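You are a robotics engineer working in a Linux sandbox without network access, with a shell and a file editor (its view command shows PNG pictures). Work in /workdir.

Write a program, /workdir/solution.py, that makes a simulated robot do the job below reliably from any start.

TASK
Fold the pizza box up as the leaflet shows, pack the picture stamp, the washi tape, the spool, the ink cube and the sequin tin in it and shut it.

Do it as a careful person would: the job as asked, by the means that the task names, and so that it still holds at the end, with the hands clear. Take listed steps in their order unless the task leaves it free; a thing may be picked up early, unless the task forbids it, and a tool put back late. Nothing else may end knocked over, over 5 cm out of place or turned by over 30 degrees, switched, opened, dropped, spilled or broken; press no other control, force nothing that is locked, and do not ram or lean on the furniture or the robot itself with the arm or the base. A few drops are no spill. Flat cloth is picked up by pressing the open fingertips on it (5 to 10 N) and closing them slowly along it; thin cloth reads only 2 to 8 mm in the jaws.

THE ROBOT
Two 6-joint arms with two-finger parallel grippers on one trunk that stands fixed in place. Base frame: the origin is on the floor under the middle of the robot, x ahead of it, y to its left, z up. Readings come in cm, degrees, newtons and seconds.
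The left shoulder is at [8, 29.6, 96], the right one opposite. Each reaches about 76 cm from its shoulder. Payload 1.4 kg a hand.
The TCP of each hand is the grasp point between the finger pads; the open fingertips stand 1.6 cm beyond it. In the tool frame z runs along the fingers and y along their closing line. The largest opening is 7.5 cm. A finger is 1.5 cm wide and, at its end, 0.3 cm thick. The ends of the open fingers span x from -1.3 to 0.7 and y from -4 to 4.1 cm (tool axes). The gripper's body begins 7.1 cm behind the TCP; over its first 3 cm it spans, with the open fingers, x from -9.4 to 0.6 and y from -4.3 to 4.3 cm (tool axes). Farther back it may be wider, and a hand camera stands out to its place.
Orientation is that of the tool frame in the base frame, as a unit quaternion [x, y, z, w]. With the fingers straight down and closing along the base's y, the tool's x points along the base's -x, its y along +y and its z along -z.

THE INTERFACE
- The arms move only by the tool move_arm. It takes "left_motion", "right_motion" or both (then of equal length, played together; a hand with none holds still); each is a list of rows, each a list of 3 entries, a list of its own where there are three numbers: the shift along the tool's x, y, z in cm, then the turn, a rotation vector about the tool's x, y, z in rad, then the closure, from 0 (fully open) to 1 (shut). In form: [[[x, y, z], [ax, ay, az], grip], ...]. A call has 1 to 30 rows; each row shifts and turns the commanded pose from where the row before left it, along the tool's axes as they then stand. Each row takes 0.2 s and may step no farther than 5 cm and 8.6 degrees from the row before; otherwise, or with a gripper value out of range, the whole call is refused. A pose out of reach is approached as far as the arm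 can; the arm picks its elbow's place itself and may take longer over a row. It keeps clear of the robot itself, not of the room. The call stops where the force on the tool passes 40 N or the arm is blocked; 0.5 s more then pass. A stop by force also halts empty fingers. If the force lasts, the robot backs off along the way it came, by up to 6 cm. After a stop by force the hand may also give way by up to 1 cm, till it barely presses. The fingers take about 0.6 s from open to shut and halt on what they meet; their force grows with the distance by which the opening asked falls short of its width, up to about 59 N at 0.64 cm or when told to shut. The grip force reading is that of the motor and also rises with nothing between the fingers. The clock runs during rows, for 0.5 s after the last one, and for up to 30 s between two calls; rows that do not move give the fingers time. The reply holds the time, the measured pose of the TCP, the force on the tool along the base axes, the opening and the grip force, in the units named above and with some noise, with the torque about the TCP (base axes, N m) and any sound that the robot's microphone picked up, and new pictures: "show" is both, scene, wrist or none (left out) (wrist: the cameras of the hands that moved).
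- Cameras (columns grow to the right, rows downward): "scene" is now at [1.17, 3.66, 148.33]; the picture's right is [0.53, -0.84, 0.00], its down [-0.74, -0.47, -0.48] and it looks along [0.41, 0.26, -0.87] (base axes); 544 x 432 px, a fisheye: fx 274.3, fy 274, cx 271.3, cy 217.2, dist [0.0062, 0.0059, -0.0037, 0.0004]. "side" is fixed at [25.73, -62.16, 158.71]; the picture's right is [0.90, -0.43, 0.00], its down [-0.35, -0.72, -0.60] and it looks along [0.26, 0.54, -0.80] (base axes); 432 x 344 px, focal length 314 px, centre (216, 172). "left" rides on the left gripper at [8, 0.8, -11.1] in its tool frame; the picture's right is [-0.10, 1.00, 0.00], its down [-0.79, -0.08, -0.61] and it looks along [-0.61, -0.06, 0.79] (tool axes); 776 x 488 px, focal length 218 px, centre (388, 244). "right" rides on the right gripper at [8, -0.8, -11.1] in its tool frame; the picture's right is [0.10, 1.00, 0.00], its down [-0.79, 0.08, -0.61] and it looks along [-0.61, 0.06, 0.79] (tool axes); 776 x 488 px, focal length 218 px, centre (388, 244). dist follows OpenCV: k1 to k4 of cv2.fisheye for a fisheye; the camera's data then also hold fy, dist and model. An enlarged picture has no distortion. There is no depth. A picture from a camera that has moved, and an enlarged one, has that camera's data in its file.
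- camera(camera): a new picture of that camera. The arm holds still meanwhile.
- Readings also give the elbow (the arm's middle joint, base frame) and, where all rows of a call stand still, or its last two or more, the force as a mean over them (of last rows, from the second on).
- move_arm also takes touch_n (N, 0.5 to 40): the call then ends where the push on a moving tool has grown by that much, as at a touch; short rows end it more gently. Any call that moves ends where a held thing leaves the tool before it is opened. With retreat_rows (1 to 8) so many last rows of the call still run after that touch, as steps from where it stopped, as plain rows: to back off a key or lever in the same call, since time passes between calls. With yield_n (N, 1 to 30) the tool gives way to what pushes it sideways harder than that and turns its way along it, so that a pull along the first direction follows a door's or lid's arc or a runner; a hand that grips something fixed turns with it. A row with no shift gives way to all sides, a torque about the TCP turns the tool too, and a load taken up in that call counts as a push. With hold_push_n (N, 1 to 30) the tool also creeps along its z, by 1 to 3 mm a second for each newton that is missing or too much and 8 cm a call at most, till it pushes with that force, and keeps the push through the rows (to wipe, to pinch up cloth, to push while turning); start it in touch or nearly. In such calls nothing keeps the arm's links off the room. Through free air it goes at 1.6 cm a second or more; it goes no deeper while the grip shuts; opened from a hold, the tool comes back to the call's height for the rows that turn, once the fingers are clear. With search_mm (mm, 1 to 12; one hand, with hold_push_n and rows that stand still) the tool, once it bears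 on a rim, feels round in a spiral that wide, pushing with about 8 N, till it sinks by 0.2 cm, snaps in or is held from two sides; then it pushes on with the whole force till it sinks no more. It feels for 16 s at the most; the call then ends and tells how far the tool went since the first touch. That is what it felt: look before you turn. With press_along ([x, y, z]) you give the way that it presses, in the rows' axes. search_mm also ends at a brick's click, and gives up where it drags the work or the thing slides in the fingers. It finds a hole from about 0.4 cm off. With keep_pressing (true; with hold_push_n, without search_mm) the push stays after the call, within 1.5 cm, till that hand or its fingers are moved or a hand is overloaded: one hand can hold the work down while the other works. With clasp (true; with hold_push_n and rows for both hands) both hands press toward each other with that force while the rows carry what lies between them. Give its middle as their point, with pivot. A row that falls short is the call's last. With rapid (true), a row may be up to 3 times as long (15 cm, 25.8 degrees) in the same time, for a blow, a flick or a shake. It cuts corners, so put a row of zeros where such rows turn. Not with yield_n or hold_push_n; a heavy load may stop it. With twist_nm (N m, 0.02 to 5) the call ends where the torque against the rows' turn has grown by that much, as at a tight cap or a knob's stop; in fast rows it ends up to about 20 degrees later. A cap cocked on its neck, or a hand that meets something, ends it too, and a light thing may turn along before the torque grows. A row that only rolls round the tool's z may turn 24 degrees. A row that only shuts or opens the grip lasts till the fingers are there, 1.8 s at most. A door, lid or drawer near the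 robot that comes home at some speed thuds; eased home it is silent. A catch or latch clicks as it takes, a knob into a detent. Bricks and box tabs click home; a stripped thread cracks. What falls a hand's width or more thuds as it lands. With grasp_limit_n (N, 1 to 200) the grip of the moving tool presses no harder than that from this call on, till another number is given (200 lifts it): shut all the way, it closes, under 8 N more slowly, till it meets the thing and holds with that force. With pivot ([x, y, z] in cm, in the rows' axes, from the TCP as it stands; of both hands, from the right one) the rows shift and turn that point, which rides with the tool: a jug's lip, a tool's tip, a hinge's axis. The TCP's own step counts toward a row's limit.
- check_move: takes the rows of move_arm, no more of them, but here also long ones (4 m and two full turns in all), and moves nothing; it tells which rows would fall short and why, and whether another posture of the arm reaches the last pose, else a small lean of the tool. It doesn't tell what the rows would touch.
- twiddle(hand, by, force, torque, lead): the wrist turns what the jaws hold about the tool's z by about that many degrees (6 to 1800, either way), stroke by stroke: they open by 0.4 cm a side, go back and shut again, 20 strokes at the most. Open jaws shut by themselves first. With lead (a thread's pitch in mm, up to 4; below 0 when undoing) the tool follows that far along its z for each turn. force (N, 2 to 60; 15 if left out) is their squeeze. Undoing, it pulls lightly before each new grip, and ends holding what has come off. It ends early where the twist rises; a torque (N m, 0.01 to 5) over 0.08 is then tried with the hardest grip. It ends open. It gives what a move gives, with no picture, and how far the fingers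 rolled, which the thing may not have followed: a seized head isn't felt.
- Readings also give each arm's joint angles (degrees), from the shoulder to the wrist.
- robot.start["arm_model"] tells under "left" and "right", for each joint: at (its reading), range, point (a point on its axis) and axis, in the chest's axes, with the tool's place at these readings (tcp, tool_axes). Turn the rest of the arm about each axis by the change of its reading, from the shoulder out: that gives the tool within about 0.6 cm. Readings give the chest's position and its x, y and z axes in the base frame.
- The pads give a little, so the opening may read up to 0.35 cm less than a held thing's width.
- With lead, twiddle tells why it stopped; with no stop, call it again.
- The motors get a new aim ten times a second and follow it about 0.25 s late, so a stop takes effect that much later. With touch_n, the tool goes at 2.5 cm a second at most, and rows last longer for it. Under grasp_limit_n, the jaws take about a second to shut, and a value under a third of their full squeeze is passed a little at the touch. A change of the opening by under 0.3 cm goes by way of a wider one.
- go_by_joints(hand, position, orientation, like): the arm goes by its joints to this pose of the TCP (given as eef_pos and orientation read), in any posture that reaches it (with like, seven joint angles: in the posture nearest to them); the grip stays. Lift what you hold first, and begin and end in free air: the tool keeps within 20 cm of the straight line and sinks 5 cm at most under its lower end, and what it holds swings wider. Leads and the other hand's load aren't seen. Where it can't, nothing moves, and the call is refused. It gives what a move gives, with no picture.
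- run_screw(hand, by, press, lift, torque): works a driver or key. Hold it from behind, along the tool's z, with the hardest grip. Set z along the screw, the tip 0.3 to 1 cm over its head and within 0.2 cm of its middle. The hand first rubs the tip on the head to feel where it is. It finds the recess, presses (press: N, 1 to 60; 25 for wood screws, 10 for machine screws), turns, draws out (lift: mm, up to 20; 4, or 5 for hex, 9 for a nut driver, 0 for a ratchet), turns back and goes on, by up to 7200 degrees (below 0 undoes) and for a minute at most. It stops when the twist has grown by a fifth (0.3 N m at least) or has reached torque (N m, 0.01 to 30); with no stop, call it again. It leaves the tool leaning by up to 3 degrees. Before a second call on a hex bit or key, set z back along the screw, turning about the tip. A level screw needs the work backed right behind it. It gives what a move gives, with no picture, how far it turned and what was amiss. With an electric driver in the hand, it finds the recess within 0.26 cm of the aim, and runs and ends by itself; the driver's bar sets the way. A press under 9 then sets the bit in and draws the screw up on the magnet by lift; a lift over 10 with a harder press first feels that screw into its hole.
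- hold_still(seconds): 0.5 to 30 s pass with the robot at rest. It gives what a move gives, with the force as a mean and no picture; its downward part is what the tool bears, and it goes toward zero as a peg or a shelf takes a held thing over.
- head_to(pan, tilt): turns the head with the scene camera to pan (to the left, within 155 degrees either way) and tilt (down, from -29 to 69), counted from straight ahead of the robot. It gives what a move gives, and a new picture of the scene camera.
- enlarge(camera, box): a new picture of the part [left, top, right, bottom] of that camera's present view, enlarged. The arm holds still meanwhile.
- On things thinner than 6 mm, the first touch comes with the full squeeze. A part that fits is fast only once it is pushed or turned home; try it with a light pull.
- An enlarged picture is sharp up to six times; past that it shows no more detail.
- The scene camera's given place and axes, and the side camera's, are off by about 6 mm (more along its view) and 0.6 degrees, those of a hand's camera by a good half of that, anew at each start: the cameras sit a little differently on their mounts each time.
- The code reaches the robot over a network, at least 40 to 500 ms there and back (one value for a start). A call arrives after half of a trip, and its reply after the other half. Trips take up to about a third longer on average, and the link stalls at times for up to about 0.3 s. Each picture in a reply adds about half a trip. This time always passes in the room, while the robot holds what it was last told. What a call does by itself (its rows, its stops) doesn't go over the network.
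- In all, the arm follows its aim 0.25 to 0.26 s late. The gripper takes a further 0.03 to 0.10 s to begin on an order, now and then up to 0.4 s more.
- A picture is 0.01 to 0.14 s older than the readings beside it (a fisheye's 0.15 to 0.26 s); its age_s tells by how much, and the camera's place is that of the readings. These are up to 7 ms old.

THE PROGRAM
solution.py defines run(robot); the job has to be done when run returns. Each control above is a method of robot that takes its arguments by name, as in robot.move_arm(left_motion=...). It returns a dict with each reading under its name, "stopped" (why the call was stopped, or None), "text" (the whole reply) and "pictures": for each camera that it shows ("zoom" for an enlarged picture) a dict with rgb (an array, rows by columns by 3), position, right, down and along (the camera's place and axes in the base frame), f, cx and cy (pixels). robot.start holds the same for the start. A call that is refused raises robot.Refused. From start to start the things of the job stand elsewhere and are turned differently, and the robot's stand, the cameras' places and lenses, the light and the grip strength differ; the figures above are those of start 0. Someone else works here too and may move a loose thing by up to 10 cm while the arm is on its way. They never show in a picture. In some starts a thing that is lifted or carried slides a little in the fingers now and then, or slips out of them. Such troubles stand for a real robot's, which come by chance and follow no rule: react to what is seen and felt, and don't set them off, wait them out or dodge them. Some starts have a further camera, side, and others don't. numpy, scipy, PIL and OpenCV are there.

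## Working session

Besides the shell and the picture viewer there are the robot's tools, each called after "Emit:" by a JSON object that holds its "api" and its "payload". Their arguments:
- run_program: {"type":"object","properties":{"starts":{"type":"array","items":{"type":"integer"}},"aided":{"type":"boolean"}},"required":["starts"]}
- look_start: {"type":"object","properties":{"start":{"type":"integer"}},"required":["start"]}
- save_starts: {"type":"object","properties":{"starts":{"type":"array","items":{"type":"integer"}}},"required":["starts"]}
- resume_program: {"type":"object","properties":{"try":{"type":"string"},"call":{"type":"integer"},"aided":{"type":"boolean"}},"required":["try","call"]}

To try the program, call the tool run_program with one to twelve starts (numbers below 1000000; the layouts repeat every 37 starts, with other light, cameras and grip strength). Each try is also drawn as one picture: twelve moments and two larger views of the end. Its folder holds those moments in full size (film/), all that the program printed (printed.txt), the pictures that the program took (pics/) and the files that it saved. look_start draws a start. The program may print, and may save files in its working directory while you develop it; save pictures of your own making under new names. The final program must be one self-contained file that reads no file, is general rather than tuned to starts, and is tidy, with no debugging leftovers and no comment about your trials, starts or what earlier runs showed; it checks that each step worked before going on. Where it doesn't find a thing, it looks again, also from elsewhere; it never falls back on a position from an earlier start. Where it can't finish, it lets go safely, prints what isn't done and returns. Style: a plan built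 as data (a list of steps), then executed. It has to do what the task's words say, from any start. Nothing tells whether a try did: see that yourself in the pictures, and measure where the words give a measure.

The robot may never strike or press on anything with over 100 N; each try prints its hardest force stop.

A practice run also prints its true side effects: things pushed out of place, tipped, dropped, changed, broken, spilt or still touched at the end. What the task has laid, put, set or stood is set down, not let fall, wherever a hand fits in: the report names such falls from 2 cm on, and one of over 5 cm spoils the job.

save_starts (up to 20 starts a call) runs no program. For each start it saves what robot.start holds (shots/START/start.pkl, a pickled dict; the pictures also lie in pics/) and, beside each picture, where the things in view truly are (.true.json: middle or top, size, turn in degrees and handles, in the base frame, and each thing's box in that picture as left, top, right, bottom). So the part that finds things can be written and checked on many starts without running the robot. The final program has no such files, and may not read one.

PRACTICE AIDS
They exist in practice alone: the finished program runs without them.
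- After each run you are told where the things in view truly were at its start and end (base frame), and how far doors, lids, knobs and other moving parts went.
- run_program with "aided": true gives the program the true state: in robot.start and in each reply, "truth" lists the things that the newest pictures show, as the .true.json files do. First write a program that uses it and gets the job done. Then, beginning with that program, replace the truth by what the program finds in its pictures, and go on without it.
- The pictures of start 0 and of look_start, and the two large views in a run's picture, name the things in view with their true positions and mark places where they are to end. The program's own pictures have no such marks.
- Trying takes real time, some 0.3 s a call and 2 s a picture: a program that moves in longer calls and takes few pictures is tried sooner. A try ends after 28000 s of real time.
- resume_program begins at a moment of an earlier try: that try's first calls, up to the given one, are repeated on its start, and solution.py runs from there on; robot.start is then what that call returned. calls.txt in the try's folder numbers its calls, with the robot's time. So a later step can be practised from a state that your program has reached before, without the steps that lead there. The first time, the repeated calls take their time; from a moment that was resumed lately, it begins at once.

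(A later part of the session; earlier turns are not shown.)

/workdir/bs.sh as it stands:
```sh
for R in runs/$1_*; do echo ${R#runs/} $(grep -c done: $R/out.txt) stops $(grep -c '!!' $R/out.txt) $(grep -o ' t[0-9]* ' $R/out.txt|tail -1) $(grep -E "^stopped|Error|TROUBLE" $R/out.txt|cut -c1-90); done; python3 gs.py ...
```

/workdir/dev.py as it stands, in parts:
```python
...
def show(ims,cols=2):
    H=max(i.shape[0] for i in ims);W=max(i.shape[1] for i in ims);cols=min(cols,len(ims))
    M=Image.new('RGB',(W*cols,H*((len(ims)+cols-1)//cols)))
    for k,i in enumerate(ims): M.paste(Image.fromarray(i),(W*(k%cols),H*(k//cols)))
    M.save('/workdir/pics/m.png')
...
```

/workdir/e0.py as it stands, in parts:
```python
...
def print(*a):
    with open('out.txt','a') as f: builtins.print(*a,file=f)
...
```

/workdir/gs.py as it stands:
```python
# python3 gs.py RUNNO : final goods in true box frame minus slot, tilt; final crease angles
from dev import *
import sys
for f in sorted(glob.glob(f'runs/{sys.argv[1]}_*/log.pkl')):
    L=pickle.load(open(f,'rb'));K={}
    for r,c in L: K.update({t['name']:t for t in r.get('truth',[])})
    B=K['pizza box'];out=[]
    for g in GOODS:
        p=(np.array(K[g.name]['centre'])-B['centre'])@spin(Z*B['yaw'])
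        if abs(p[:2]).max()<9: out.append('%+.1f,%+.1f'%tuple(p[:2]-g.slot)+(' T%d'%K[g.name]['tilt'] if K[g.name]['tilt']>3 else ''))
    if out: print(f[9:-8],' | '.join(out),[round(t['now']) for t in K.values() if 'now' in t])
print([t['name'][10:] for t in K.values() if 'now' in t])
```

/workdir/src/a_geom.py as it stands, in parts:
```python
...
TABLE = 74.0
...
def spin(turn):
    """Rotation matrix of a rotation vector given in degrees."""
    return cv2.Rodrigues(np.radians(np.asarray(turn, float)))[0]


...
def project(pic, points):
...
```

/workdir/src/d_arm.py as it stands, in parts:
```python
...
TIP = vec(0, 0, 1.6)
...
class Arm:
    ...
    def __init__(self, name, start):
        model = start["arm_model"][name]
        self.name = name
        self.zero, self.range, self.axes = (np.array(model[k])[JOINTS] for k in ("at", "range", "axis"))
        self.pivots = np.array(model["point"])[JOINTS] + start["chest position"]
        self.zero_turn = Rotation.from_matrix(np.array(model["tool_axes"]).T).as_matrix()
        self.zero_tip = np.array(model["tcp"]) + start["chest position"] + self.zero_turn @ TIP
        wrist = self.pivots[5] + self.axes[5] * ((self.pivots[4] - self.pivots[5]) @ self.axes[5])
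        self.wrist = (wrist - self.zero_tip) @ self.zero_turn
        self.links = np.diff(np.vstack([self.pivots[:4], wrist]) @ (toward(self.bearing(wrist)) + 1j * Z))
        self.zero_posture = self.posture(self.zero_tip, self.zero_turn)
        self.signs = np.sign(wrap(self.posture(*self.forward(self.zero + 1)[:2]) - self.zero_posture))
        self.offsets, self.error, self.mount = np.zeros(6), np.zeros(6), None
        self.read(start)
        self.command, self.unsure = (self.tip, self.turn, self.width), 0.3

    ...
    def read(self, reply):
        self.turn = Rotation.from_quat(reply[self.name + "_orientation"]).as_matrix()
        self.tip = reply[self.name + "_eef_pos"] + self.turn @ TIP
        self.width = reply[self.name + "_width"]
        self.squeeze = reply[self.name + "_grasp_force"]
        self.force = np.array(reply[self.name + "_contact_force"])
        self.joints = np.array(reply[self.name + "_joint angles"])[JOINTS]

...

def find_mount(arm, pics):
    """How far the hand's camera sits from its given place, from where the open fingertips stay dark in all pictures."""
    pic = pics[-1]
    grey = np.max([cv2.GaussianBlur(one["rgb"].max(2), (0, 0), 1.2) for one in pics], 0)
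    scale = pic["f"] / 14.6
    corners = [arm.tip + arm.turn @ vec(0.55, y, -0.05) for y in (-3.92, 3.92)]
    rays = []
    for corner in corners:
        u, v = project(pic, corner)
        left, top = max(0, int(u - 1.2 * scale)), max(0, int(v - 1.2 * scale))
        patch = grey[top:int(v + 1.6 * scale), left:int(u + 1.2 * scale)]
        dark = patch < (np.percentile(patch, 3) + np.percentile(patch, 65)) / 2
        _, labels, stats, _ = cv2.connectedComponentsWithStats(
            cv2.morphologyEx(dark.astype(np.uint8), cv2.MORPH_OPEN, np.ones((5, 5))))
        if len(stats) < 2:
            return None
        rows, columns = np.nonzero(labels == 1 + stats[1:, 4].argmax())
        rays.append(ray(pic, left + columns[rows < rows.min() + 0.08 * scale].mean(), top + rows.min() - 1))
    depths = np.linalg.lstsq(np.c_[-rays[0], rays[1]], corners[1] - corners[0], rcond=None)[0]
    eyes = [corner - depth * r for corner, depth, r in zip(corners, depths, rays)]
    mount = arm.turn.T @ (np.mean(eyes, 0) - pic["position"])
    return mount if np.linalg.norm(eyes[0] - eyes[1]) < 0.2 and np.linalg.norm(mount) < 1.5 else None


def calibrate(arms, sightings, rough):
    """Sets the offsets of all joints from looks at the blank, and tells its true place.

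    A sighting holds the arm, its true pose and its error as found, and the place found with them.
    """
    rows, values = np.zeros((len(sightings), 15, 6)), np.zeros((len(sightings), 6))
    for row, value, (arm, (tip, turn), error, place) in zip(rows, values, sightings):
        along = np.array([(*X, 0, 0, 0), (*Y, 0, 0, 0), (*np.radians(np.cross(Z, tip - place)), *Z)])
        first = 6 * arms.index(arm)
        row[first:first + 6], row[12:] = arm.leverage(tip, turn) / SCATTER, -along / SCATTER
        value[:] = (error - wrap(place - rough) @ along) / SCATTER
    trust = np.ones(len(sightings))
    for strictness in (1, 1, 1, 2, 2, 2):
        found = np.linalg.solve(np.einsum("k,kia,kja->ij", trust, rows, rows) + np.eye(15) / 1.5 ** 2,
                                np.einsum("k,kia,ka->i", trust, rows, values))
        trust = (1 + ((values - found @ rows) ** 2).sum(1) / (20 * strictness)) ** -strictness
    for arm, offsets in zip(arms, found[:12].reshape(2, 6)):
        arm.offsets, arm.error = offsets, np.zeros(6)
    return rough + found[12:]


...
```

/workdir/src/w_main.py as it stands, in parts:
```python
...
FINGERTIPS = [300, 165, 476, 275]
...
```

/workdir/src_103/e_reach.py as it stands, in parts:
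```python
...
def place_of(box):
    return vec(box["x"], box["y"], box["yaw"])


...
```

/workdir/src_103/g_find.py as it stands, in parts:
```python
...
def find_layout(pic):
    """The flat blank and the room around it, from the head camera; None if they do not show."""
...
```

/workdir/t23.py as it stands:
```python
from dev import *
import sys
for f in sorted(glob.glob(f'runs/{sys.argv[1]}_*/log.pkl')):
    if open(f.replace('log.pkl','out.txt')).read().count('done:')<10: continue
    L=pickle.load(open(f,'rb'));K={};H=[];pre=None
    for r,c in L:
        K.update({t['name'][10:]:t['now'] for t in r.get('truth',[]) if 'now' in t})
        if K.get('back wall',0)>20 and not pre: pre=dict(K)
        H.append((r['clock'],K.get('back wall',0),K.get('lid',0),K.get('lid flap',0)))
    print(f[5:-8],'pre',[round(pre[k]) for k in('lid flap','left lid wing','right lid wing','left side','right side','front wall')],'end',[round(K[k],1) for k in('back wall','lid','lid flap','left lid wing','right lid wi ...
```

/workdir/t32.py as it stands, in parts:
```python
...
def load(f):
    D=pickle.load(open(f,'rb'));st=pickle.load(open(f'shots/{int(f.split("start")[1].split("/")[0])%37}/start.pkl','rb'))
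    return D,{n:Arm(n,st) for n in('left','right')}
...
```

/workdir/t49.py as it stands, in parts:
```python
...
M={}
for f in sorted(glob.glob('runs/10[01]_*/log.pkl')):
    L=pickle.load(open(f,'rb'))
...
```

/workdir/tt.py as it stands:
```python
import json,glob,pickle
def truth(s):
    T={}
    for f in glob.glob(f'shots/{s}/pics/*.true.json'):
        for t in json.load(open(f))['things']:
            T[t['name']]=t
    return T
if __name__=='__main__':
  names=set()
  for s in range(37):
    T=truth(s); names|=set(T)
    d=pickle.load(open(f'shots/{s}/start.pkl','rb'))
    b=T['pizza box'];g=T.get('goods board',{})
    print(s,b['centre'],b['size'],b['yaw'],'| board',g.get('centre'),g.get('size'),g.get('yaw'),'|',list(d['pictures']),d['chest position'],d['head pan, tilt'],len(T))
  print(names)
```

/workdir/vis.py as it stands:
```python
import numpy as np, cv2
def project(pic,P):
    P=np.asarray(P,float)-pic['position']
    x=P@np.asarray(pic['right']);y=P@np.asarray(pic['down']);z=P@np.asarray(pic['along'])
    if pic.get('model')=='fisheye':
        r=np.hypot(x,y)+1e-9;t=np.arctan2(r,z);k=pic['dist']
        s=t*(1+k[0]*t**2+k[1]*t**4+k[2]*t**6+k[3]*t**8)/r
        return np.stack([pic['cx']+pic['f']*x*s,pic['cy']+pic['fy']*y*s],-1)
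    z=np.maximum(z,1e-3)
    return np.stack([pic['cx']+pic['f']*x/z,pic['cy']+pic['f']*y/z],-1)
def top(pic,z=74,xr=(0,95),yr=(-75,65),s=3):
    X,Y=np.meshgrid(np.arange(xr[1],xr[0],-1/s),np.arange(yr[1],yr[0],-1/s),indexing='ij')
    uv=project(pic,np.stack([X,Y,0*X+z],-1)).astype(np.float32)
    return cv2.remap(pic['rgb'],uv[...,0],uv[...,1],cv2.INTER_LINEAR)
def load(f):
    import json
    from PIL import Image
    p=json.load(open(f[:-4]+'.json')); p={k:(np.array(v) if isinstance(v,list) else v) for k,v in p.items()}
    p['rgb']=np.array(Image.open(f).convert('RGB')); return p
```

```bash
cd /workdir && N=$(ls -dt runs/*|head -1|cut -c6-8); sh bs.sh $N; python3 t23.py $N
```

```text
105_start201 8 stops 4 t1523 stopped, as the ink cube cannot be reached; not done: pack the goods, set right any that h
105_start217 12 stops 6 t1964
105_start37 12 stops 2 t1915
105_start39 12 stops 0 t1754
105_start40 12 stops 3 t1616
105_start41 12 stops 4 t1689
105_start42 12 stops 6 t1580
105_start43 1 stops 0 t29 stopped, as the left camera does not show the fingertips; not done: stand the sides up, cr
105_start44 12 stops 2 t1546
105_start45 12 stops 0 t1738
105_start48 12 stops 6 t1654
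105_start49 12 stops 2 t1702
start217 -0.2,+0.1 | +0.0,+0.0 | -0.4,+1.0 | -0.1,-1.1 | +0.2,-0.3 [90, 89, 90, 89, 91, 89, 88, 90, 97, 93, 85, 89, 90, 89]
start37 -0.1,-0.9 | -0.2,-1.0 | -0.3,-0.3 | +0.4,-0.3 | +0.0,-0.1 [90, 89, 90, 88, 88, 89, 86, 94, 94, 86, 88, 89, 90, 90]
start39 +0.2,+0.2 | +0.0,+0.3 | -0.1,+0.3 | +0.3,-0.2 | +0.1,+0.6 [90, 90, 90, 87, 94, 90, 88, 90, 85, 90, 94, 92, 90, 90]
start40 -0.1,+0.0 | -0.1,+0.0 | +0.0,-0.0 | +0.2,-0.1 | +0.0,-0.3 [90, 89, 88, 90, 90, 88, 91, 92, 84, 91, 94, 89, 90, 90]
start41 +0.0,+0.3 | +0.1,+0.8 | -0.3,+0.2 | -0.1,-0.5 | +0.0,+0.1 [90, 90, 90, 88, 90, 92, 88, 90, 88, 94, 85, 97, 89, 89]
start42 +0.0,-0.5 | +0.2,-0.1 | +0.0,+0.4 | +0.2,+0.1 | -0.0,+0.2 [91, 90, 90, 99, 90, 88, 89, 91, 95, 84, 90, 90, 90, 90]
start44 -0.5,+0.2 | -0.6,+0.3 | -0.2,+0.5 | -0.2,-0.1 | -0.1,-0.3 [90, 90, 90, 89, 88, 94, 90, 90, 84, 88, 90, 90, 90, 91]
start45 +0.1,+0.6 | -0.0,+0.5 | -0.2,+0.5 | -0.0,+0.1 | -0.0,+0.1 [90, 89, 90, 90, 91, 90, 90, 88, 89, 85, 89, 93, 93, 89]
start48 +0.1,+0.1 | -0.2,+0.6 | -0.3,+0.2 | -0.1,-0.7 | +0.1,-0.6 [90, 90, 92, 89, 90, 89, 90, 88, 90, 94, 90, 90, 93, 85]
start49 -0.1,+0.3 | -0.1,+0.0 | -0.1,+0.1 | -0.0,-0.3 | +0.0,-0.1 [89, 90, 90, 90, 88, 88, 92, 89, 85, 93, 94, 89, 89, 90]
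['right side', 'right front ear', 'right back ear', 'front wall', 'wall top', 'back wall', 'inner wall', 'right lid wing', 'lid flap', 'lid', 'left lid wing', 'left back ear', 'left side', 'left front ear']
105_start217 pre [61, 89, 98, 89, 89, 90] end [87.6, 93.4, 84.9, 89.4, 97.4, 89.4, 89.4, 89.5] [169, 177, 179, 179, 181, 181, 181, 181]
105_start37 pre [64, 87, 88, 90, 90, 89] end [87.6, 93.8, 85.9, 87.9, 88.0, 89.5, 89.5, 89.4] [170, 179, 180, 180, 182, 182, 182, 182]
105_start39 pre [60, 93, 90, 90, 90, 90] end [87.6, 93.5, 84.9, 92.3, 89.9, 89.8, 90.1, 89.5] [169, 178, 180, 180, 181, 181, 181, 181]
105_start40 pre [61, 92, 89, 91, 90, 90] end [87.6, 93.9, 84.4, 91.1, 89.3, 91.2, 89.6, 89.5] [169, 178, 180, 180, 181, 181, 182, 182]
105_start41 pre [62, 98, 88, 89, 90, 89] end [87.6, 93.5, 84.8, 97.3, 88.0, 89.4, 89.5, 89.5] [172, 180, 180, 180, 181, 181, 181, 181]
105_start42 pre [63, 90, 100, 90, 91, 90] end [87.7, 94.6, 83.7, 89.8, 98.8, 89.6, 90.7, 89.5] [168, 181, 181, 181, 182, 182, 182, 182]
105_start44 pre [63, 87, 89, 89, 89, 90] end [87.6, 93.8, 84.5, 87.9, 88.6, 89.5, 89.5, 89.5] [171, 179, 180, 181, 182, 182, 182, 182]
105_start45 pre [63, 94, 89, 89, 89, 90] end [87.6, 93.3, 85.0, 92.8, 89.1, 88.9, 89.4, 89.5] [171, 179, 181, 181, 181, 181, 181, 181]
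105_start48 pre [61, 90, 94, 90, 89, 90] end [87.6, 93.6, 84.7, 89.7, 92.6, 90.3, 89.5, 89.5] [170, 177, 179, 180, 181, 181, 181, 181]
105_start49 pre [61, 95, 89, 89, 89, 90] end [87.6, 93.0, 85.4, 94.1, 88.8, 88.9, 89.4, 89.5] [169, 177, 179, 180, 181, 181, 181, 181]
```

```bash
cd /workdir && grep -n -E "shift|done|!!|stopped" runs/105_start201/out.txt | cut -c1-150; tail -42 runs/105_start201/out.txt | cut -c1-130; sed -n 200,222p src/e_reach.py; sed -n 263,300p src/e_reach.py
```

```text
16:shift right ('press', 0, 0, 120, 0) [ 47. -20. 172.] [ 43. -20. 172.]
22:  !! 79 stopped in row 5 (right hand): the force on the tool passed  []
36:  !! 165 stopped in row 4 (right hand): the force on the tool passed  []
51:done: stand the sides up
54:done: crease the sides
63:shift right ('right side', 0, -1, 0, 0) [ 40. -20. 176.] [ 42.  -5. 196.]
67:done: turn the ears in
72:done: raise the front wall
73:  !! 382 stopped in row 3 (left hand): the held thing left the tool;  []
76:done: roll the inner wall into its slots
83:shift left ('right side', 0, -1, 0, 0) [ 42.  11. 163.] [ 46.  41. 173.]
91:shift left ('right side', 0, -1, 0, 0) [ 44.  40. 171.] [ 46.  43. 171.]
101:  !! 560 stopped in row 1 (left hand): the held thing left the tool;  []
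104:done: stand the wings up
112:done: stand the flap up
120:stopped, as the ink cube cannot be reached; not done: pack the goods, set right any that have shifted, raise the back wall, shut the lid, press th
V left wing 0 0 right 414 423
 L74 c516/424 t1122 r m0.7 Lwing 35
V left wing 0 0 right 424 439
 L75 c533/440 t1158 r m0.7 Lwing 90
shift left ('right side', 0, -1, 0, 0) [ 42.  11. 163.] [ 46.  41. 173.]
 L77 c542/447 t1181 l m0.8 x 46 y 40 yaw 173
V right wing 0 0 left 447 455
 L78 c552/456 t1195 l m0.8 Lside 89
V right wing 0 0 left 456 464
 L79 c562/465 t1209 l m0.8 x 45
V right wing 0 0 left 466 474
 L81 c574/475 t1225 l m0.7 x 44
shift left ('right side', 0, -1, 0, 0) [ 44.  40. 171.] [ 46.  43. 171.]
 L83 c582/481 t1240 l m0.8 x 45 y 42
V right wing 0 0 left 481 491
V right wing 0 0 left 493 511
 L86 c616/512 t1287 l m0.8 Rwing 16
V right wing 0 0 left 513 522
V right wing 1 1 left 523 532
 L89 c640/533 t1334 l m0.7 x 46 Rwing 30
V right wing 1 1 left 533 548
 L90 c657/549 t1372 l m0.7 Rwing 42
  !! 560 stopped in row 1 (left hand): the held thing left the tool;  []
V right wing 1 1 left 550 564
 L92 c676/566 t1415 l m0.8 yaw 180 Rwing 91
done: stand the wings up
V flap 0 0 left 567 585
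 L94 c698/586 t1448 l m0.9 flap 14
V flap 0 0 left 586 595
V flap 1 1 left 596 605
 L96 c720/606 t1491 l m0.8 flap 30
V flap 1 1 left 606 619
 L97 c735/620 t1523 l m0.8 flap 59
done: stand the flap up
 spot 737 ink cube None None
 spot 740 ink cube [77.4 45.4 74. ] [0.7 0.5]
 sight l None
 sight l None
 sight l None
 sight l None
 spot 742 ink cube [75.2 47.4 74. ] [-1.5  2.5]
stopped, as the ink cube cannot be reached; not done: pack the goods, set right any that have shifted, raise the back wall, shut t
            return None
        worth = margins.max(0).clip(0, 12) + margins.clip(0, 9).sum(0)
        worth += 0.6 * self.footing(here + moves).clip(0, 11) - 0.15 * np.hypot(*moves[:, :2].T) - 0.08 * abs(moves[:, 2])
        served = margins.min(0) > 3
        for ways in later:
            worth += served * 0.6 * self.best_reach(arms, ways, here + moves).clip(0, 9)
        shares = np.linspace(0, 1, 5)
        least = min(0.5, self.box_room(origin, here[None])[0] - 0.5)
        free = np.all([self.box_room(origin, here + share * moves) > least for share in np.linspace(0, 1, 9)], 0)
        order = np.argsort(-worth[free])[:400]
        order = np.union1d(order, np.flatnonzero(moves[free, 2] == 0))
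        moves, worth = moves[free][order], worth[free][order]
        options = []
        for way, arm in product(holds(origin) if len(moves) else [], arms):
            if self.reach(arm, way.poses, here[None])[0] > 2:
                margin = np.min([self.reach(arm, way.poses, here + share * moves) for share in shares], 0)
                able = (margin > 2) & ((way.key[0] != "press") | (moves[:, 2] == 0))
                total = np.where(able, worth + 0.3 * margin.clip(0, 10) - 0.3 * way.cost, -np.inf)
                if able.any():
                    options.append((total.max(), arm, way, here + moves[total.argmax()]))
        return max(options, key=lambda option: option[0])[1:] if options else None


def presses(box, spots, width=5.0, leans=(0, 22, 36), changes=()):
    """The ways to press a flat panel to the table, clear of the panels through all changes. Poses: over it, on it."""
    edges, ways = np.vstack([raised_edges(box.but(change)) for change in ({}, *changes)]), []
    for (x, y), yaw, lean in product(spots, range(0, 360, 30), leans):
        poses = [(box.point(x, y, z + 0.6 * sin(lean)), hand_turn(yaw, lean, yaw), width) for z in (7, CARD)]
        if not clashes(edges, poses[1], 0.7):
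            ways.append(Way(("press", x, y, yaw, lean), poses, 0.1 * lean + 0.2 * abs(x)))
    return ways


def clamps(box, pitches):
    """The ways to hold the box by an upright wall. Poses: over it, on it."""
    ways = []
    for name in ("right side", "left side", "front"):
        angle, middle = box[name], 0.33 * (name == "front")
        if 70 < angle < 100 and (name != "front" or box["top"] + box["inner"] > 150):
            def poses(pinch):
                return [pinch.middle(r * cos(angle) - middle, r * sin(angle), angle - 90, 3.4) for r in (7.5, 3.2)]
            ways += [way._replace(key=(name, *way.key))
                     for way in pinch_ways(box, name, (-3, 0, 3), poses, (name, "top", "inner"), pitches)]
    return ways


def steadied(ways, rests, until=None):
    """The ways, each with those rests of the other hand that keep clear of its poses, up to the given one."""
    return [way._replace(rests=[rest for rest in rests if hand_gap(way.poses[:until], rest.poses[1]) > 1])
            for way in ways]


def holds(box):
    """The ways to move the box: to press on a flat panel and slide it, or to carry it by a wall."""
    slides = presses(box, ((0, 0), (0, 22), (5, 0), (-5, 0)), 2.0, (0, 25)) if box["top"] < 45 else []
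    return [way._replace(cost=way.cost + 6) for way in slides] + clamps(box, (0, 25))
```

```bash
cd /workdir && cat runs/105_start43/out.txt | cut -c1-120; ls runs/105_start43/pics | grep png | tr '\n' ' '; cat > t51.py <<'E'
from dev import *
P=pickle.load(open('runs/105_start43/pics.pkl','rb'))
I=[cv2.imdecode(p['pic']['rgb'],1) for p in P if p['call']=='enlarge']
I=I[-5:];I.append(np.max(I,0))
show([cv2.resize(i,(440,275),interpolation=cv2.INTER_AREA) for i in I],3)
E
python3 t51.py
```

```text
 L0 c10/5 t17 r m1.0 x 50 y -17 yaw 178
 L2 c14/7 t29 r m1.0 x 49
stopped, as the left camera does not show the fingertips; not done: stand the sides up, crease the sides, turn the ears 
000_left.png 000_right.png 000_scene.png 000_side.png 004_scene.png 007_zoom.png 009_zoom.png 011_zoom.png 012_right.png 015_right.png 018_right.png 020_right.png 024_right.png 027_right.png 029_right.png 032_right.png 035_right.png 039_zoom.png 041_zoom.png 043_zoom.png 046_zoom.png 048_zoom.png 
```

View /workdir/pics/m.png

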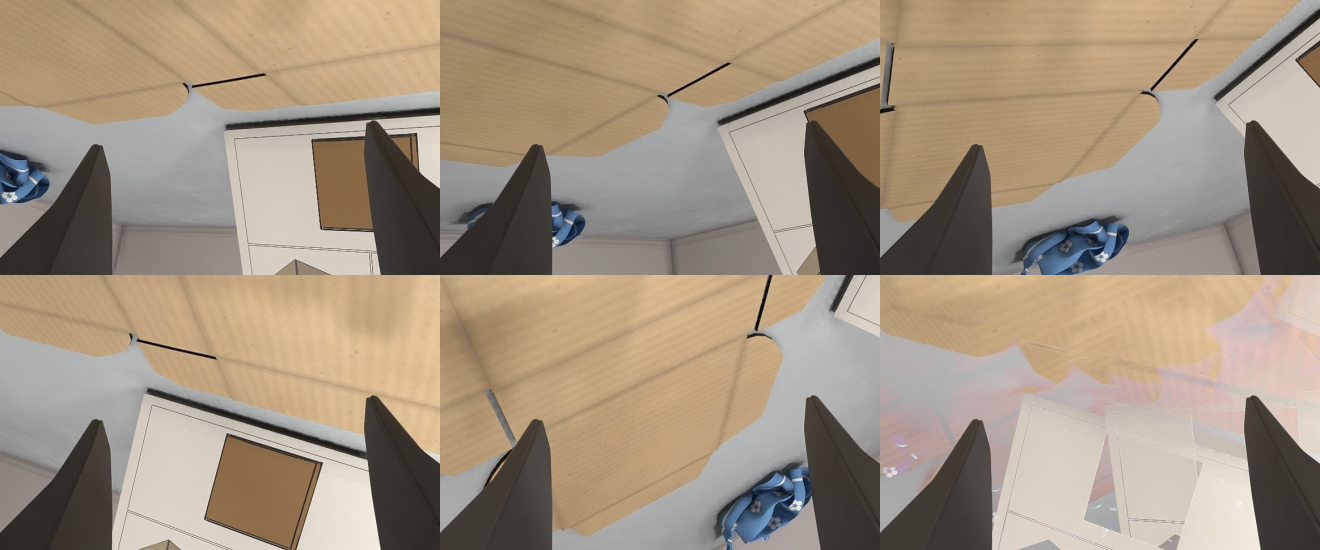

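```bash
cd /workdir && cat > t52.py <<'E'
from dev import *
import dev,inspect
np.set_printoptions(precision=2,suppress=True,linewidth=200)
s=open('src/d_arm.py').read();s=s[s.index('def find_mount'):s.index('def calibrate')].replace('return mount if','return mount,arm.turn.T@(eyes[0]-eyes[1])#')
exec(s,vars(dev))
class A: pass
rows=[]
for R in sorted(glob.glob('runs/10[015]_*')):
    P=pickle.load(open(R+'/pics.pkl','rb'));L=pickle.load(open(R+'/log.pkl','rb'))
    for name in('left','right'):
        Q=[dict(p['pic'],rgb=cv2.imdecode(p['pic']['rgb'],1)) for p in P if p['call']=='enlarge' and p['args']['camera']==name and p['args']['box']==FINGERTIPS]
        if not Q: continue
        best=None
        for r,c in L[:60]:
            a=A();a.turn=Rotation.from_quat(r[name+'_orientation']).as_matrix();a.tip=r[name+'_eef_pos']+a.turn@TIP
            d=np.linalg.norm(a.turn.T@(Q[-1]['position']-a.tip)-(8,.8 if name=='left' else -.8,-12.7))
            if not best or d<best[0]: best=d,a
        m,e=dev.find_mount(best[1],Q);rows.append((np.linalg.norm(e),R[5:],name,len(Q),m,e,round(best[0],2),Q[-1]['f']))
rows.sort(key=lambda r:r[0])
print(np.array([r[0] for r in rows]));print(np.sort([np.linalg.norm(r[4]) for r in rows])[-8:])
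for r in rows[-6:]: print(*r[1:])
E
python3 t52.py; cat > t53.py <<'E'
from dev import *
np.set_printoptions(precision=1,suppress=True,linewidth=200)
for R in sorted(glob.glob('runs/10[015]_*')):
    D=pickle.load(open(R+'/data.pkl','rb'));P=pickle.load(open(R+'/pics.pkl','rb'))
    T=[t for p in P[:3] for t in p['truth'] or [] if t['name']=='goods board'][0]
    e=np.array(D[0]['room']['board'])-(*T['centre'][:2],T['yaw']);e[2]=(e[2]+90)%180-90
    if np.linalg.norm(e*(1,1,.25))>2: print(R,e,D[0]['room'],T['centre'],T['yaw'])
E
python3 t53.py; cat src/g_find.py
```

```text
[0.   0.   0.   0.   0.   0.   0.   0.   0.01 0.01 0.01 0.01 0.01 0.01 0.01 0.01 0.01 0.02 0.02 0.02 0.02 0.02 0.02 0.02 0.02 0.02 0.02 0.02 0.02 0.02 0.02 0.02 0.02 0.02 0.02 0.02 0.02 0.03 0.03
 0.03 0.03 0.03 0.03 0.03 0.03 0.03 0.03 0.03 0.03 0.04 0.04 0.04 0.04 0.04 0.04 0.04 0.04 0.04 0.04 0.05 0.05 0.05 0.05 0.05 0.05 0.06 0.06 0.06 0.06 0.06 0.06 0.08]
[0.83 0.87 0.87 0.88 0.88 0.89 0.89 1.55]
100_start25 left 3 [-0.36 -0.16  0.43] [-0.05 -0.   -0.03] 0.17 959.1
105_start201 right 3 [ 0.16 -0.28 -0.52] [ 0.05 -0.    0.03] 0.07 959.1
101_start1 left 3 [ 0.16 -0.1   0.2 ] [-0.05 -0.   -0.03] 0.14 959.1
101_start30 right 3 [ 0.52 -0.4  -0.29] [-0.05 -0.   -0.03] 0.1 959.1
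105_start45 left 3 [-0.31 -0.05 -0.13] [-0.05 -0.   -0.03] 0.09 959.1
105_start49 left 3 [-0.72 -0.16  0.37] [ 0.07 -0.    0.04] 0.07 959.1
# Finding things on the table.


def from_above(pic, low, high, height, step):
    """A grid of points at a height, and the logarithms of the colours that the picture shows there."""
    x, y = np.mgrid[low[0]:high[0]:step, low[1]:high[1]:step]
    points = np.stack([x, y, np.full_like(x, height)], -1)
    return points, np.log(sample(pic["rgb"], project(pic, points)).astype(np.float32) + 10)


def best_cover(points, layers, reach, yaws, merit=sum):
    """The place where shapes cover most; layers pairs each map of gains with a shape's weight at given points."""
    step = points[1, 0, 0] - points[0, 0, 0]
    offsets = np.moveaxis(np.indices((2 * int(reach / step) + 1,) * 2) - int(reach / step), 0, -1) * step
    found = []
    for yaw in yaws:
        local = offsets @ spin(Z * yaw)[:2, :2]
        score = merit([cv2.filter2D(gain.astype(np.float32), -1, shape(local).astype(np.float32),
                                    borderType=cv2.BORDER_CONSTANT) for gain, shape in layers])
        found.append((float(score.max()), *points.reshape(-1, 3)[score.argmax(), :2], yaw))
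    return max(found)[0], vec(*max(found)[1:])


def find_layout(pic):
    """The flat blank and the room around it, from the head camera; None if they do not show."""
    step = 0.5
    points, logs = from_above(pic, (10, -80), (90, 70), TABLE, step)
    x, y = points[..., 0], points[..., 1]
    warmth, light = logs[..., 0] - logs[..., 2], logs[..., 1]
    middle = (x > 38) & (x < 62) & (abs(y) < 35)
    plain = np.median(logs[middle & (warmth < np.percentile(warmth[middle], 25))], 0)
    warmth, light = warmth - plain[0] + plain[2], light - plain[1]
    warmth *= 0.55 / np.clip(np.percentile(warmth[middle], 90), 0.2, 0.6)
    grey = (abs(warmth) < 0.2) & (light > -0.45)
    near = x[np.argmax(np.convolve(grey[:, abs(y[0] + 5) < 40].mean(1) > 0.15, np.ones(16), "valid") == 16), 0]
    left = y[0, grey[(x[:, 0] > near) & (x[:, 0] < near + 45)].mean(0) > 0.35].max(initial=0)
    dark = cv2.dilate(((light < -0.6) & (warmth < 0.25)).astype(np.uint8), np.ones((5, 5))) > 0
    known = (x > near) & ~dark
    gain = np.where(y < left, np.clip((warmth - 0.3) / 0.12, -1, 1), -1) * known

    def blank(xy, margin=0.05):
        return np.any([inside(outline, xy, margin) for *_, outline in PANELS.values()], 0)

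    area, place = best_cover(points, [(gain, blank)], 36, range(0, 360, 3))
    taken = blank((points[..., :2] - place[:2]) @ spin(Z * place[2])[:2, :2], 2.0)
    gain = np.where(grey | (y > left) | taken & (gain > 0) | (x < near), -1, 1) * ~dark
    board_area, board = best_cover(points, [(gain, lambda xy: (abs(xy) < BOARD / 2).all(-1))], 16, range(0, 180, 3))
    if area * step ** 2 < 650 or board_area * step ** 2 < 220:
        return None
    room = Room(near, near + 35, board)
    busy = cv2.morphologyEx(logs, cv2.MORPH_GRADIENT, np.ones((3, 3))).max(-1) > 0.35
    behind = busy & ~taken & (room.off_board(points) > 3) & (x > near + 26) & (y > -35) & (y < 25)
    room.far = min(room.far, np.sort(np.r_[x[behind], [np.inf] * 20])[15])
    return flat_box(*place), room


def disc(radius):
    return lambda xy: np.linalg.norm(xy, axis=-1) < radius


def ring(inner, outer):
    return lambda xy: disc(outer)(xy) & ~disc(inner)(xy)


def bar(length, width, y=0.0):
    return lambda xy: (abs(xy - (0, y)) < (length / 2, width / 2)).all(-1)


def frame(inner, outer):
    return lambda xy: bar(outer, outer)(xy) & ~bar(inner, inner)(xy)


# A thing to pack: its size, the turn after which it looks the same (0 if round), its place in the box, the least
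# likeness to know it by, and its marks: a colour, a depth below the top, a shape, and a weight for or against it.
Good = namedtuple("Good", "name size symmetry slot least marks")

GOODS = [
    Good("ink cube", (3.4, 3.4, 2.0), 90, (-3.0, -4.0), 0.2,
         [("teal", 0, bar(3.4, 3.4), 1), ("teal", 0, frame(3.4, 4.4), -0.7), ("teal", 0, ring(4, 5), -6)]),
    Good("spool", (3.8, 3.8, 3.0), 0, (-2.6, 0.35), 0.17,
         [("wood", 0, ring(0.5, 1.9), 1.5), ("red", 0, disc(1.9), -3), ("red", 2, disc(1.7), 0.3),
          ("shade", 0, disc(0.3), 0.7), ("shade", 0, ring(0.45, 0.9), -0.5), ("pink", 0, disc(4), -4)]),
    Good("washi tape", (4.2, 4.2, 1.8), 0, (-2.9, 5.1), 0.2,
         [("pink", 0, ring(1.4, 2.1), 0.8), ("pink", 0, disc(1.3), -1), ("pink", 0, ring(2.2, 2.8), -0.7)]),
    Good("sequin tin", (4.4, 4.4, 2.2), 0, (3.0, -2.4), 0.33,
         [("yellow", 0, disc(1.85), 1), ("yellow", 0, ring(1.9, 2.4), -2), ("yellow", 0, ring(2.5, 4.5), -3),
          ("teal", 0, ring(1.9, 2.6), -6)]),
    Good("picture stamp", (5.0, 3.6, 2.2), 360, (3.1, 3.9), 0.2,
         [("green", 0, bar(3.6, 0.4, 0.12), 0.5), ("green", 0, bar(5.4, 2.4), -1),
          ("salmon", 0, bar(3.6, 0.4, -0.48), 0.5), ("salmon", 0, bar(5.4, 2.4), -1)]),
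]


def colours(logs):
    """How much of each colour (0 to 1) shows at each point, measured against the brown of the card nearby."""
    tints = np.stack([logs[..., 0] - logs[..., 1], logs[..., 1] - logs[..., 2], logs[..., 1]], -1)
    usual = vec(0.25, 0.33, np.median(logs[..., 1]))
    brown = (abs(tints - usual)[..., :2] < 0.18).all(-1)
    red, yellow, light = np.moveaxis(tints - np.median(np.vstack([tints[brown], [usual] * 200]), 0), -1, 0)
    signs = {"teal": [-4 * red - 1.8, 3 * light + 3], "pink": [7 * red, -7 * yellow - 1.3, 4 * light + 2.4],
             "yellow": [5 * (yellow - red) - 0.85, 10 * yellow - 0.6, 7 * red + 2.8, 4 * light + 1.6],
             "green": [-5 * red, 5 * yellow], "salmon": [7 * red, -7 * yellow],
             "red": [5 * red - 1, -3 * light - 1.5], "shade": [0.4 - 1.2 * light],
             "wood": [2 - 9 * abs(red), 2 - 8 * abs(yellow), 4 * light + 3]}
    return {name: np.min(values, 0).clip(0, 1) for name, values in signs.items()}


def find_good(pic, good, near, reach, ground):
    """The foot and yaw of a thing within reach of a point; None if it does not show. ground(point) is a height."""
    def share(shape):
        return lambda xy: shape(xy) / shape(xy).sum()

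    def merit(shares):
        return np.prod([part.clip(0) ** weight if weight > 0 else np.exp(weight * part)
                        for part, (*_, weight) in zip(shares, good.marks)], 0)

    place, yaws = vec(*near[:2], 0), np.arange(0, good.symmetry or 1, 10)
    for step, window in ((0.16, reach), (0.07, 1.0)):
        top = ground(place * (1, 1, 0)) + good.size[2]
        maps = {depth: from_above(pic, place - window - 5, place + window + 5, top - depth, step)
                for _, depth, *_ in good.marks}
        shown = {depth: colours(logs) for depth, (_, logs) in maps.items()}
        layers = [(shown[depth][colour], share(shape)) for colour, depth, shape, _ in good.marks]
        score, place = best_cover(maps[0][0], layers, 5, yaws, merit)
        yaws = place[2] + (np.arange(-8, 9, 2) if good.symmetry else yaws)
    return (vec(*place[:2], top - good.size[2]), place[2]) if score > good.least else None

Traceback (most recent call last):
  File "/workdir/t53.py", line 5, in <module>
    T=[t for p in P[:3] for t in p['truth'] or [] if t['name']=='goods board'][0]
      ~~~~~~~~~~~~~~~~~~~~~~~~~~~~~~~~~~~~~~~~~~~~~~~~~~~~~~~~~~~~~~~~~~~~~~~~^^^
IndexError: list index out of range
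```

```bash
cd /workdir && cat >> t52.py <<'E'
print([r[1:5] for r in rows if np.linalg.norm(r[4])>1]);print(np.std([r[4] for r in rows],0),np.abs([r[4] for r in rows]).max(0))
E
python3 t52.py | tail -2; sed -i "s/t\['name'\]=='goods board'/'board' in t['name']/" t53.py; python3 t53.py; python3 - <<'E'
import pickle
P=pickle.load(open('/workdir/runs/105_start201/pics.pkl','rb'))
print([(p['call'],p['args']) for p in P[:3]]);print([(t['name'],t['centre'],t.get('yaw'),t.get('size')) for t in P[0]['truth'] if 'pizza' not in t['name']])
E
ls runs/105_start201/pics | grep scene | head -4; ls runs/103_start201/pics | grep scene | head -4
```

```text
[('105_start43', 'left', 5, array([ 0.89, -0.39, -1.21]))]
[0.35 0.19 0.4 ] [0.89 0.56 1.21]
[('head_to', {'pan': 0, 'tilt': 62}), ('enlarge', {'camera': 'right', 'box': [300, 165, 476, 275]}), ('enlarge', {'camera': 'right', 'box': [300, 165, 476, 275]})]
[('picture stamp', [63.7, 13.4, 75.9], 170.0, [5.0, 3.6, 2.2]), ('washi tape', [61.4, 4.5, 75.7], 164.0, [4.2, 4.2, 1.8]), ('spool', [55.6, 11.0, 76.3], 164.0, [3.8, 3.8, 3.0]), ('ink cube', [58.0, 20.3, 75.8], 155.0, [3.4, 3.4, 2.0]), ('sequin tin', [66.3, 22.3, 75.9], 164.0, [4.4, 4.4, 2.2])]
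000_scene.json
000_scene.png
004_scene.json
004_scene.png
000_scene.json
000_scene.png
004_scene.json
004_scene.pngTraceback (most recent call last):
  File "/workdir/t53.py", line 5, in <module>
    T=[t for p in P[:3] for t in p['truth'] or [] if 'board' in t['name']][0]
      ~~~~~~~~~~~~~~~~~~~~~~~~~~~~~~~~~~~~~~~~~~~~~~~~~~~~~~~~~~~~~~~~~~~~^^^
IndexError: list index out of range
```

```bash
cd /workdir && sed -i 's/np.linalg.norm(mount) < 1.5/np.linalg.norm(mount) < 2.5/' src/d_arm.py && cat > t54.py <<'E'
from dev import *
np.set_printoptions(precision=1,suppress=True,linewidth=200)
def pic(f):
    d=json.load(open(f[:-3]+'json'));d={k:np.array(v) if isinstance(v,list) else v for k,v in d.items()};d['rgb']=np.array(Image.open(f).convert('RGB'));return d
def shown(f):
    p=pic(f);r=find_layout(p);im=p['rgb'].copy()
    if r:
        b,r=r;print(f,place_of(b),r.near,r.far,r.board)
        c=np.array([(sx*7.5,sy*13.5,0) for sx,sy in((1,1),(1,-1),(-1,-1),(-1,1))])@spin(Z*r.board[2]).T+(*r.board[:2],TABLE)
        cv2.polylines(im,[project(p,c).astype(np.int32)],1,(255,0,0))
    return im
if __name__=='__main__': show([shown(f'runs/{r}_start201/pics/004_scene.png') for r in(103,105)],2)
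E
python3 t54.py
```

```text
runs/103_start201/pics/004_scene.png [ 47. -21. 171.] 34.0 69.0 [ 61.   14.5 165. ]
runs/105_start201/pics/004_scene.png [ 47. -21. 171.] 34.0 69.0 [ 61.   14.5 165. ]
```

View /workdir/pics/m.png

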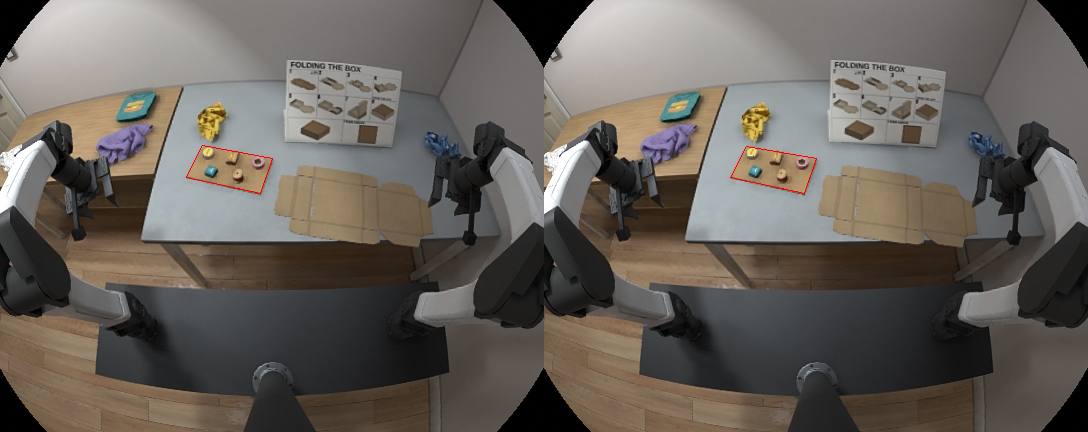

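```bash
cd /workdir && sed -n 62,80p runs/105_start201/out.txt | cut -c1-140; cat > t55.py <<'E'
from dev import *
import sys
np.set_printoptions(precision=1,suppress=True,linewidth=200)
L=pickle.load(open(f'runs/{sys.argv[1]}/log.pkl','rb'));last=None
for i,(r,c) in enumerate(L):
    T={t['name']:t for t in r.get('truth',[])}
    if 'pizza box' in T:
        v=np.r_[T['pizza box']['centre'][:2],T['pizza box']['yaw']%360,T['spool']['centre'][:2] if 'spool' in T else last[3:] if last is not None else(0,0)]
        if last is None or abs((v-last)*(1,1,.3,2,2)).max()>1.5: print(i,round(r['clock']),v,'spool' in T);last=v
E
python3 t55.py 105_start201; grep -n "class RollIn" -A112 src/f_fold.py
```

```text
 L56 c372/298 t814 r m0.9 Rfear 87
shift right ('right side', 0, -1, 0, 0) [ 40. -20. 176.] [ 42.  -5. 196.]
 L58 c383/307 t838 r m0.8 x 42 y -6 yaw 196
 L60 c393/315 t867 l m0.9 Lfear 77
 L63 c407/326 t898 l m0.9 Lfear 87
done: turn the ears in
V inner 0 0 right 330 346
 L65 c430/347 t937 r m0.9 top 3
V inner 0 0 right 347 363
 L69 c461/374 t1002 l m1.0 front 47
done: raise the front wall
  !! 382 stopped in row 3 (left hand): the held thing left the tool;  []
  )) 391 click, click
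 L71 c484/395 t1061 l m0.9 x 43 y 11 yaw 163 front 87 top 88 inner 89 Rfear 93 inner 89!=95
done: roll the inner wall into its slots
V left wing 0 0 right 397 413
 L73 c505/414 t1101 r m0.8 Lwing 17
V left wing 0 0 right 414 423
 L74 c516/424 t1122 r m0.7 Lwing 35
0 3 [ 46.9 -21.1 171.   55.6  11. ] True
48 179 [ 44.4 -20.8 172.   55.6  11. ] True
203 495 [ 42.6 -21.  174.   55.6  11. ] True
214 521 [ 40.8 -20.6 174.   55.6  11. ] True
303 833 [ 42.8  -6.5 194.   55.8  16.3] True
388 1048 [ 44.   10.1 162.   59.4  23.5] True
443 1176 [ 48.9  39.1 171.   67.5  42.1] True
470 1219 [ 47.3  38.7 171.   67.5  42.1] True
477 1234 [ 48.3  41.2 170.   67.5  42.1] True
560 1400 [ 48.9  41.2 178.   67.6  42.1] True
386:class RollIn(Task):
387-    """Rolls the inner wall down over the ears, and presses its tabs into their slots without letting it go.
388-
389-    For that the fingers pinch the double wall near one end, and the hand tips back till its body bears on the ridge.
390-    """
391-
392-    name = "inner wall"
393-    attempts = 6
394-    TIPPED = -23
395-
396-    def __init__(self):
397-        self.stayed = 0
398-
399-    def done(self, job):
400-        return job.body.clicks > 0 or self.stayed > 2
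401-
402-    @staticmethod
403-    def fold(box):
404-        return box["top"] + box["inner"]
405-
406-    def ways(self, box):
407-        def poses(pinch):
408-            x, z = pinch.place(box.point(0, -17.8, 0, "inner"))
409-            return [pinch.middle(0, 13), pinch.inner(x + 1.3, z + 2, -20, 5), pinch.inner(-4, 6, -20, 5),
410-                    pinch.inner(-1, 1, 0, 1)]
411-        ways = pinch_ways(box, "front", (-5.6, 5.6), poses, NAMES, (0, 7, 14))
412-        return steadied([way for way in ways if way.key[0] * way.key[1] < 0], presses(box, ON_LID))
413-
414-    def attempt(self, job, arm, key):
415-        box, body, pinch = job.box, job.body, Pinch(job.box, "front", *key)
416-        if self.fold(box) > 160:
417-            rolled = body.move(arm, pinch.middle(-0.4, 7, 0, 3), pinch.middle(-0.4, 0.3, 0, 3), pace=1)
418-        else:
419-            rolled = self.roll(body, arm, box, pinch)
420-        if rolled:
421-            body.move(arm, *[self.astride(box, key, key[2])] * PAUSE, grasp_limit_n=12)
422-            job.park(job.other(arm))
423-            self.draw_near(job, arm, key)
424-            self.seat(body, arm, job.box, key)
425-        else:
426-            body.move(arm, pinch.middle(0, 11, -20))
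427-        job.expect(LOCKED, 1.5, 4)
428-        if not body.clicks:
429-            job.expect({"front": 52, "top": 35, "inner": 70})
430-
431-    def check(self, job, arm, way):
432-        super().check(job, arm, way)
433-        self.stayed += self.fold(job.box) > 165
434-
435-    def roll(self, body, arm, box, pinch):
436-        """Leads the inner wall round with one finger, and clasps it against the front wall with the other."""
437-        def on_wall(front, fold, radius, gap=0.0):
438-            bent = box.but({"front": front, "top": 0.35 * fold, "inner": 0.65 * fold})
439-            return pinch.place(bent.point(0, -14.44 - radius, -gap, "inner"))
440-
441-        def pushing(front, fold, radius=3.4, gap=0.0):
442-            x, z = on_wall(front, fold, radius, gap)
443-            return pinch.inner(x + 0.3, z, -20, 5.6)
444-
445-        def raising(front, fold, gap=0.0):
446-            x, z = on_wall(front, fold, 3.4, gap)
447-            span = vec(*pinch.place(box.but({"front": front}).point(0, -12.8, -gap, "front"))) - (x, z)
448-            return pinch.inner(x, z, heading(span), np.linalg.norm(span))
449-
450-        def clasping(fold):
451-            x, z = on_wall(88, fold, 3.6)
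452-            roll = np.interp(fold, (125, 155), (-20, 0))
453-            return pinch.inner(x, z, roll, (np.interp(fold, (130, 155), (1.0, 0.4)) - x) / cos(roll))
454-
455-        front, fold = box["front"], self.fold(box)
456-        if fold < 60:
457-            body.move(arm, pushing(front, fold, 7, 1), pushing(front, fold, gap=1), pace=1.5, grasp_limit_n=200)
458-            body.move(arm, *(pushing(*stage) for stage in np.linspace((front, fold), (92, fold + 10), 6)), pace=0.6)
459-            stages = [pushing(np.interp(f, (45, 80), (92, 84)), f) for f in np.linspace(fold + 10, 132, 10)]
460-        else:
461-            body.move(arm, raising(front, fold, 2), raising(front, fold, 0.7), pace=1.5, grasp_limit_n=200)
462-            stages = [raising(*stage) for stage in (*np.linspace((front, fold - 5), (90, fold - 5), 6), (90, 125))]
463-        return (body.move(arm, *stages, pace=0.4)
464-                and body.move(arm, *map(clasping, (140, 150)), pinch.middle(-1.2, 0.3, 0, 3.0), pace=0.4)
465-                and all(body.move(arm, *[pinch.middle(CARD / 2 - width / 2, 0.25, 0, width)] * 3)
466-                        for width in (2.5, 2.0, 1.6, 1.2)))
467-
468-    @staticmethod
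469-    def astride(box, key, pitch, z=0.5, width=0.0):
470-        return Pinch(box, "front", *key[:2], pitch, 0).middle(-0.35, z, 0, width)
471-
472-    def draw_near(self, job, arm, key):
473-        """Draws the box by the pinched wall to where the hand can tip back."""
474-        origin, pitches = placed(job.box, (0, 0, 0)), np.linspace(key[2], -14, 7)
475-        poses = [self.astride(origin, key, pitch) for pitch in (*pitches[:-1], self.TIPPED - 1)]
476-        places = job.room.drawing(arm, job.box.but(LOCKED), poses)
477-        job.body.move(arm, *(self.astride(placed(job.box, place), key, pitch) for place, pitch in zip(places, pitches)),
478-                      pace=1, swing=3)
479-        job.box = placed(job.box, places[-1])
480-
481-    def seat(self, body, arm, box, key):
482-        """Bears down on the ridge. The pinch has to be light, or it would hold the inner wall up."""
483-        def tipped(z, width=0.0):
484-            return self.astride(box, key, self.TIPPED, z, width)
485-
486-        for squeeze in (7, 9, 6):
487-            body.move(arm, *[self.astride(box, key, -14, width=1.35)] * 3)
488-            body.move(arm, *[self.astride(box, key, -14)] * 2 * PAUSE, tipped(0.9), swing=3, grasp_limit_n=squeeze)
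489-            for z in np.arange(0.4, -1.6, -0.3):
490-                if not body.move(arm, *[tipped(z)] * 2) or body.clicks or arm.force[2] > 32:
491-                    break
492-            if body.clicks:
493-                body.move(arm, *[tipped(z + 0.1, 2.2)] * PAUSE)
494-                break
495-        loose = self.astride(box, key, -10, width=2.4)
496-        body.move(arm, *[loose] * 3, arm.raised(loose, TABLE + 8.5), pace=1.5, swing=4, grasp_limit_n=200)
497-
498-
```

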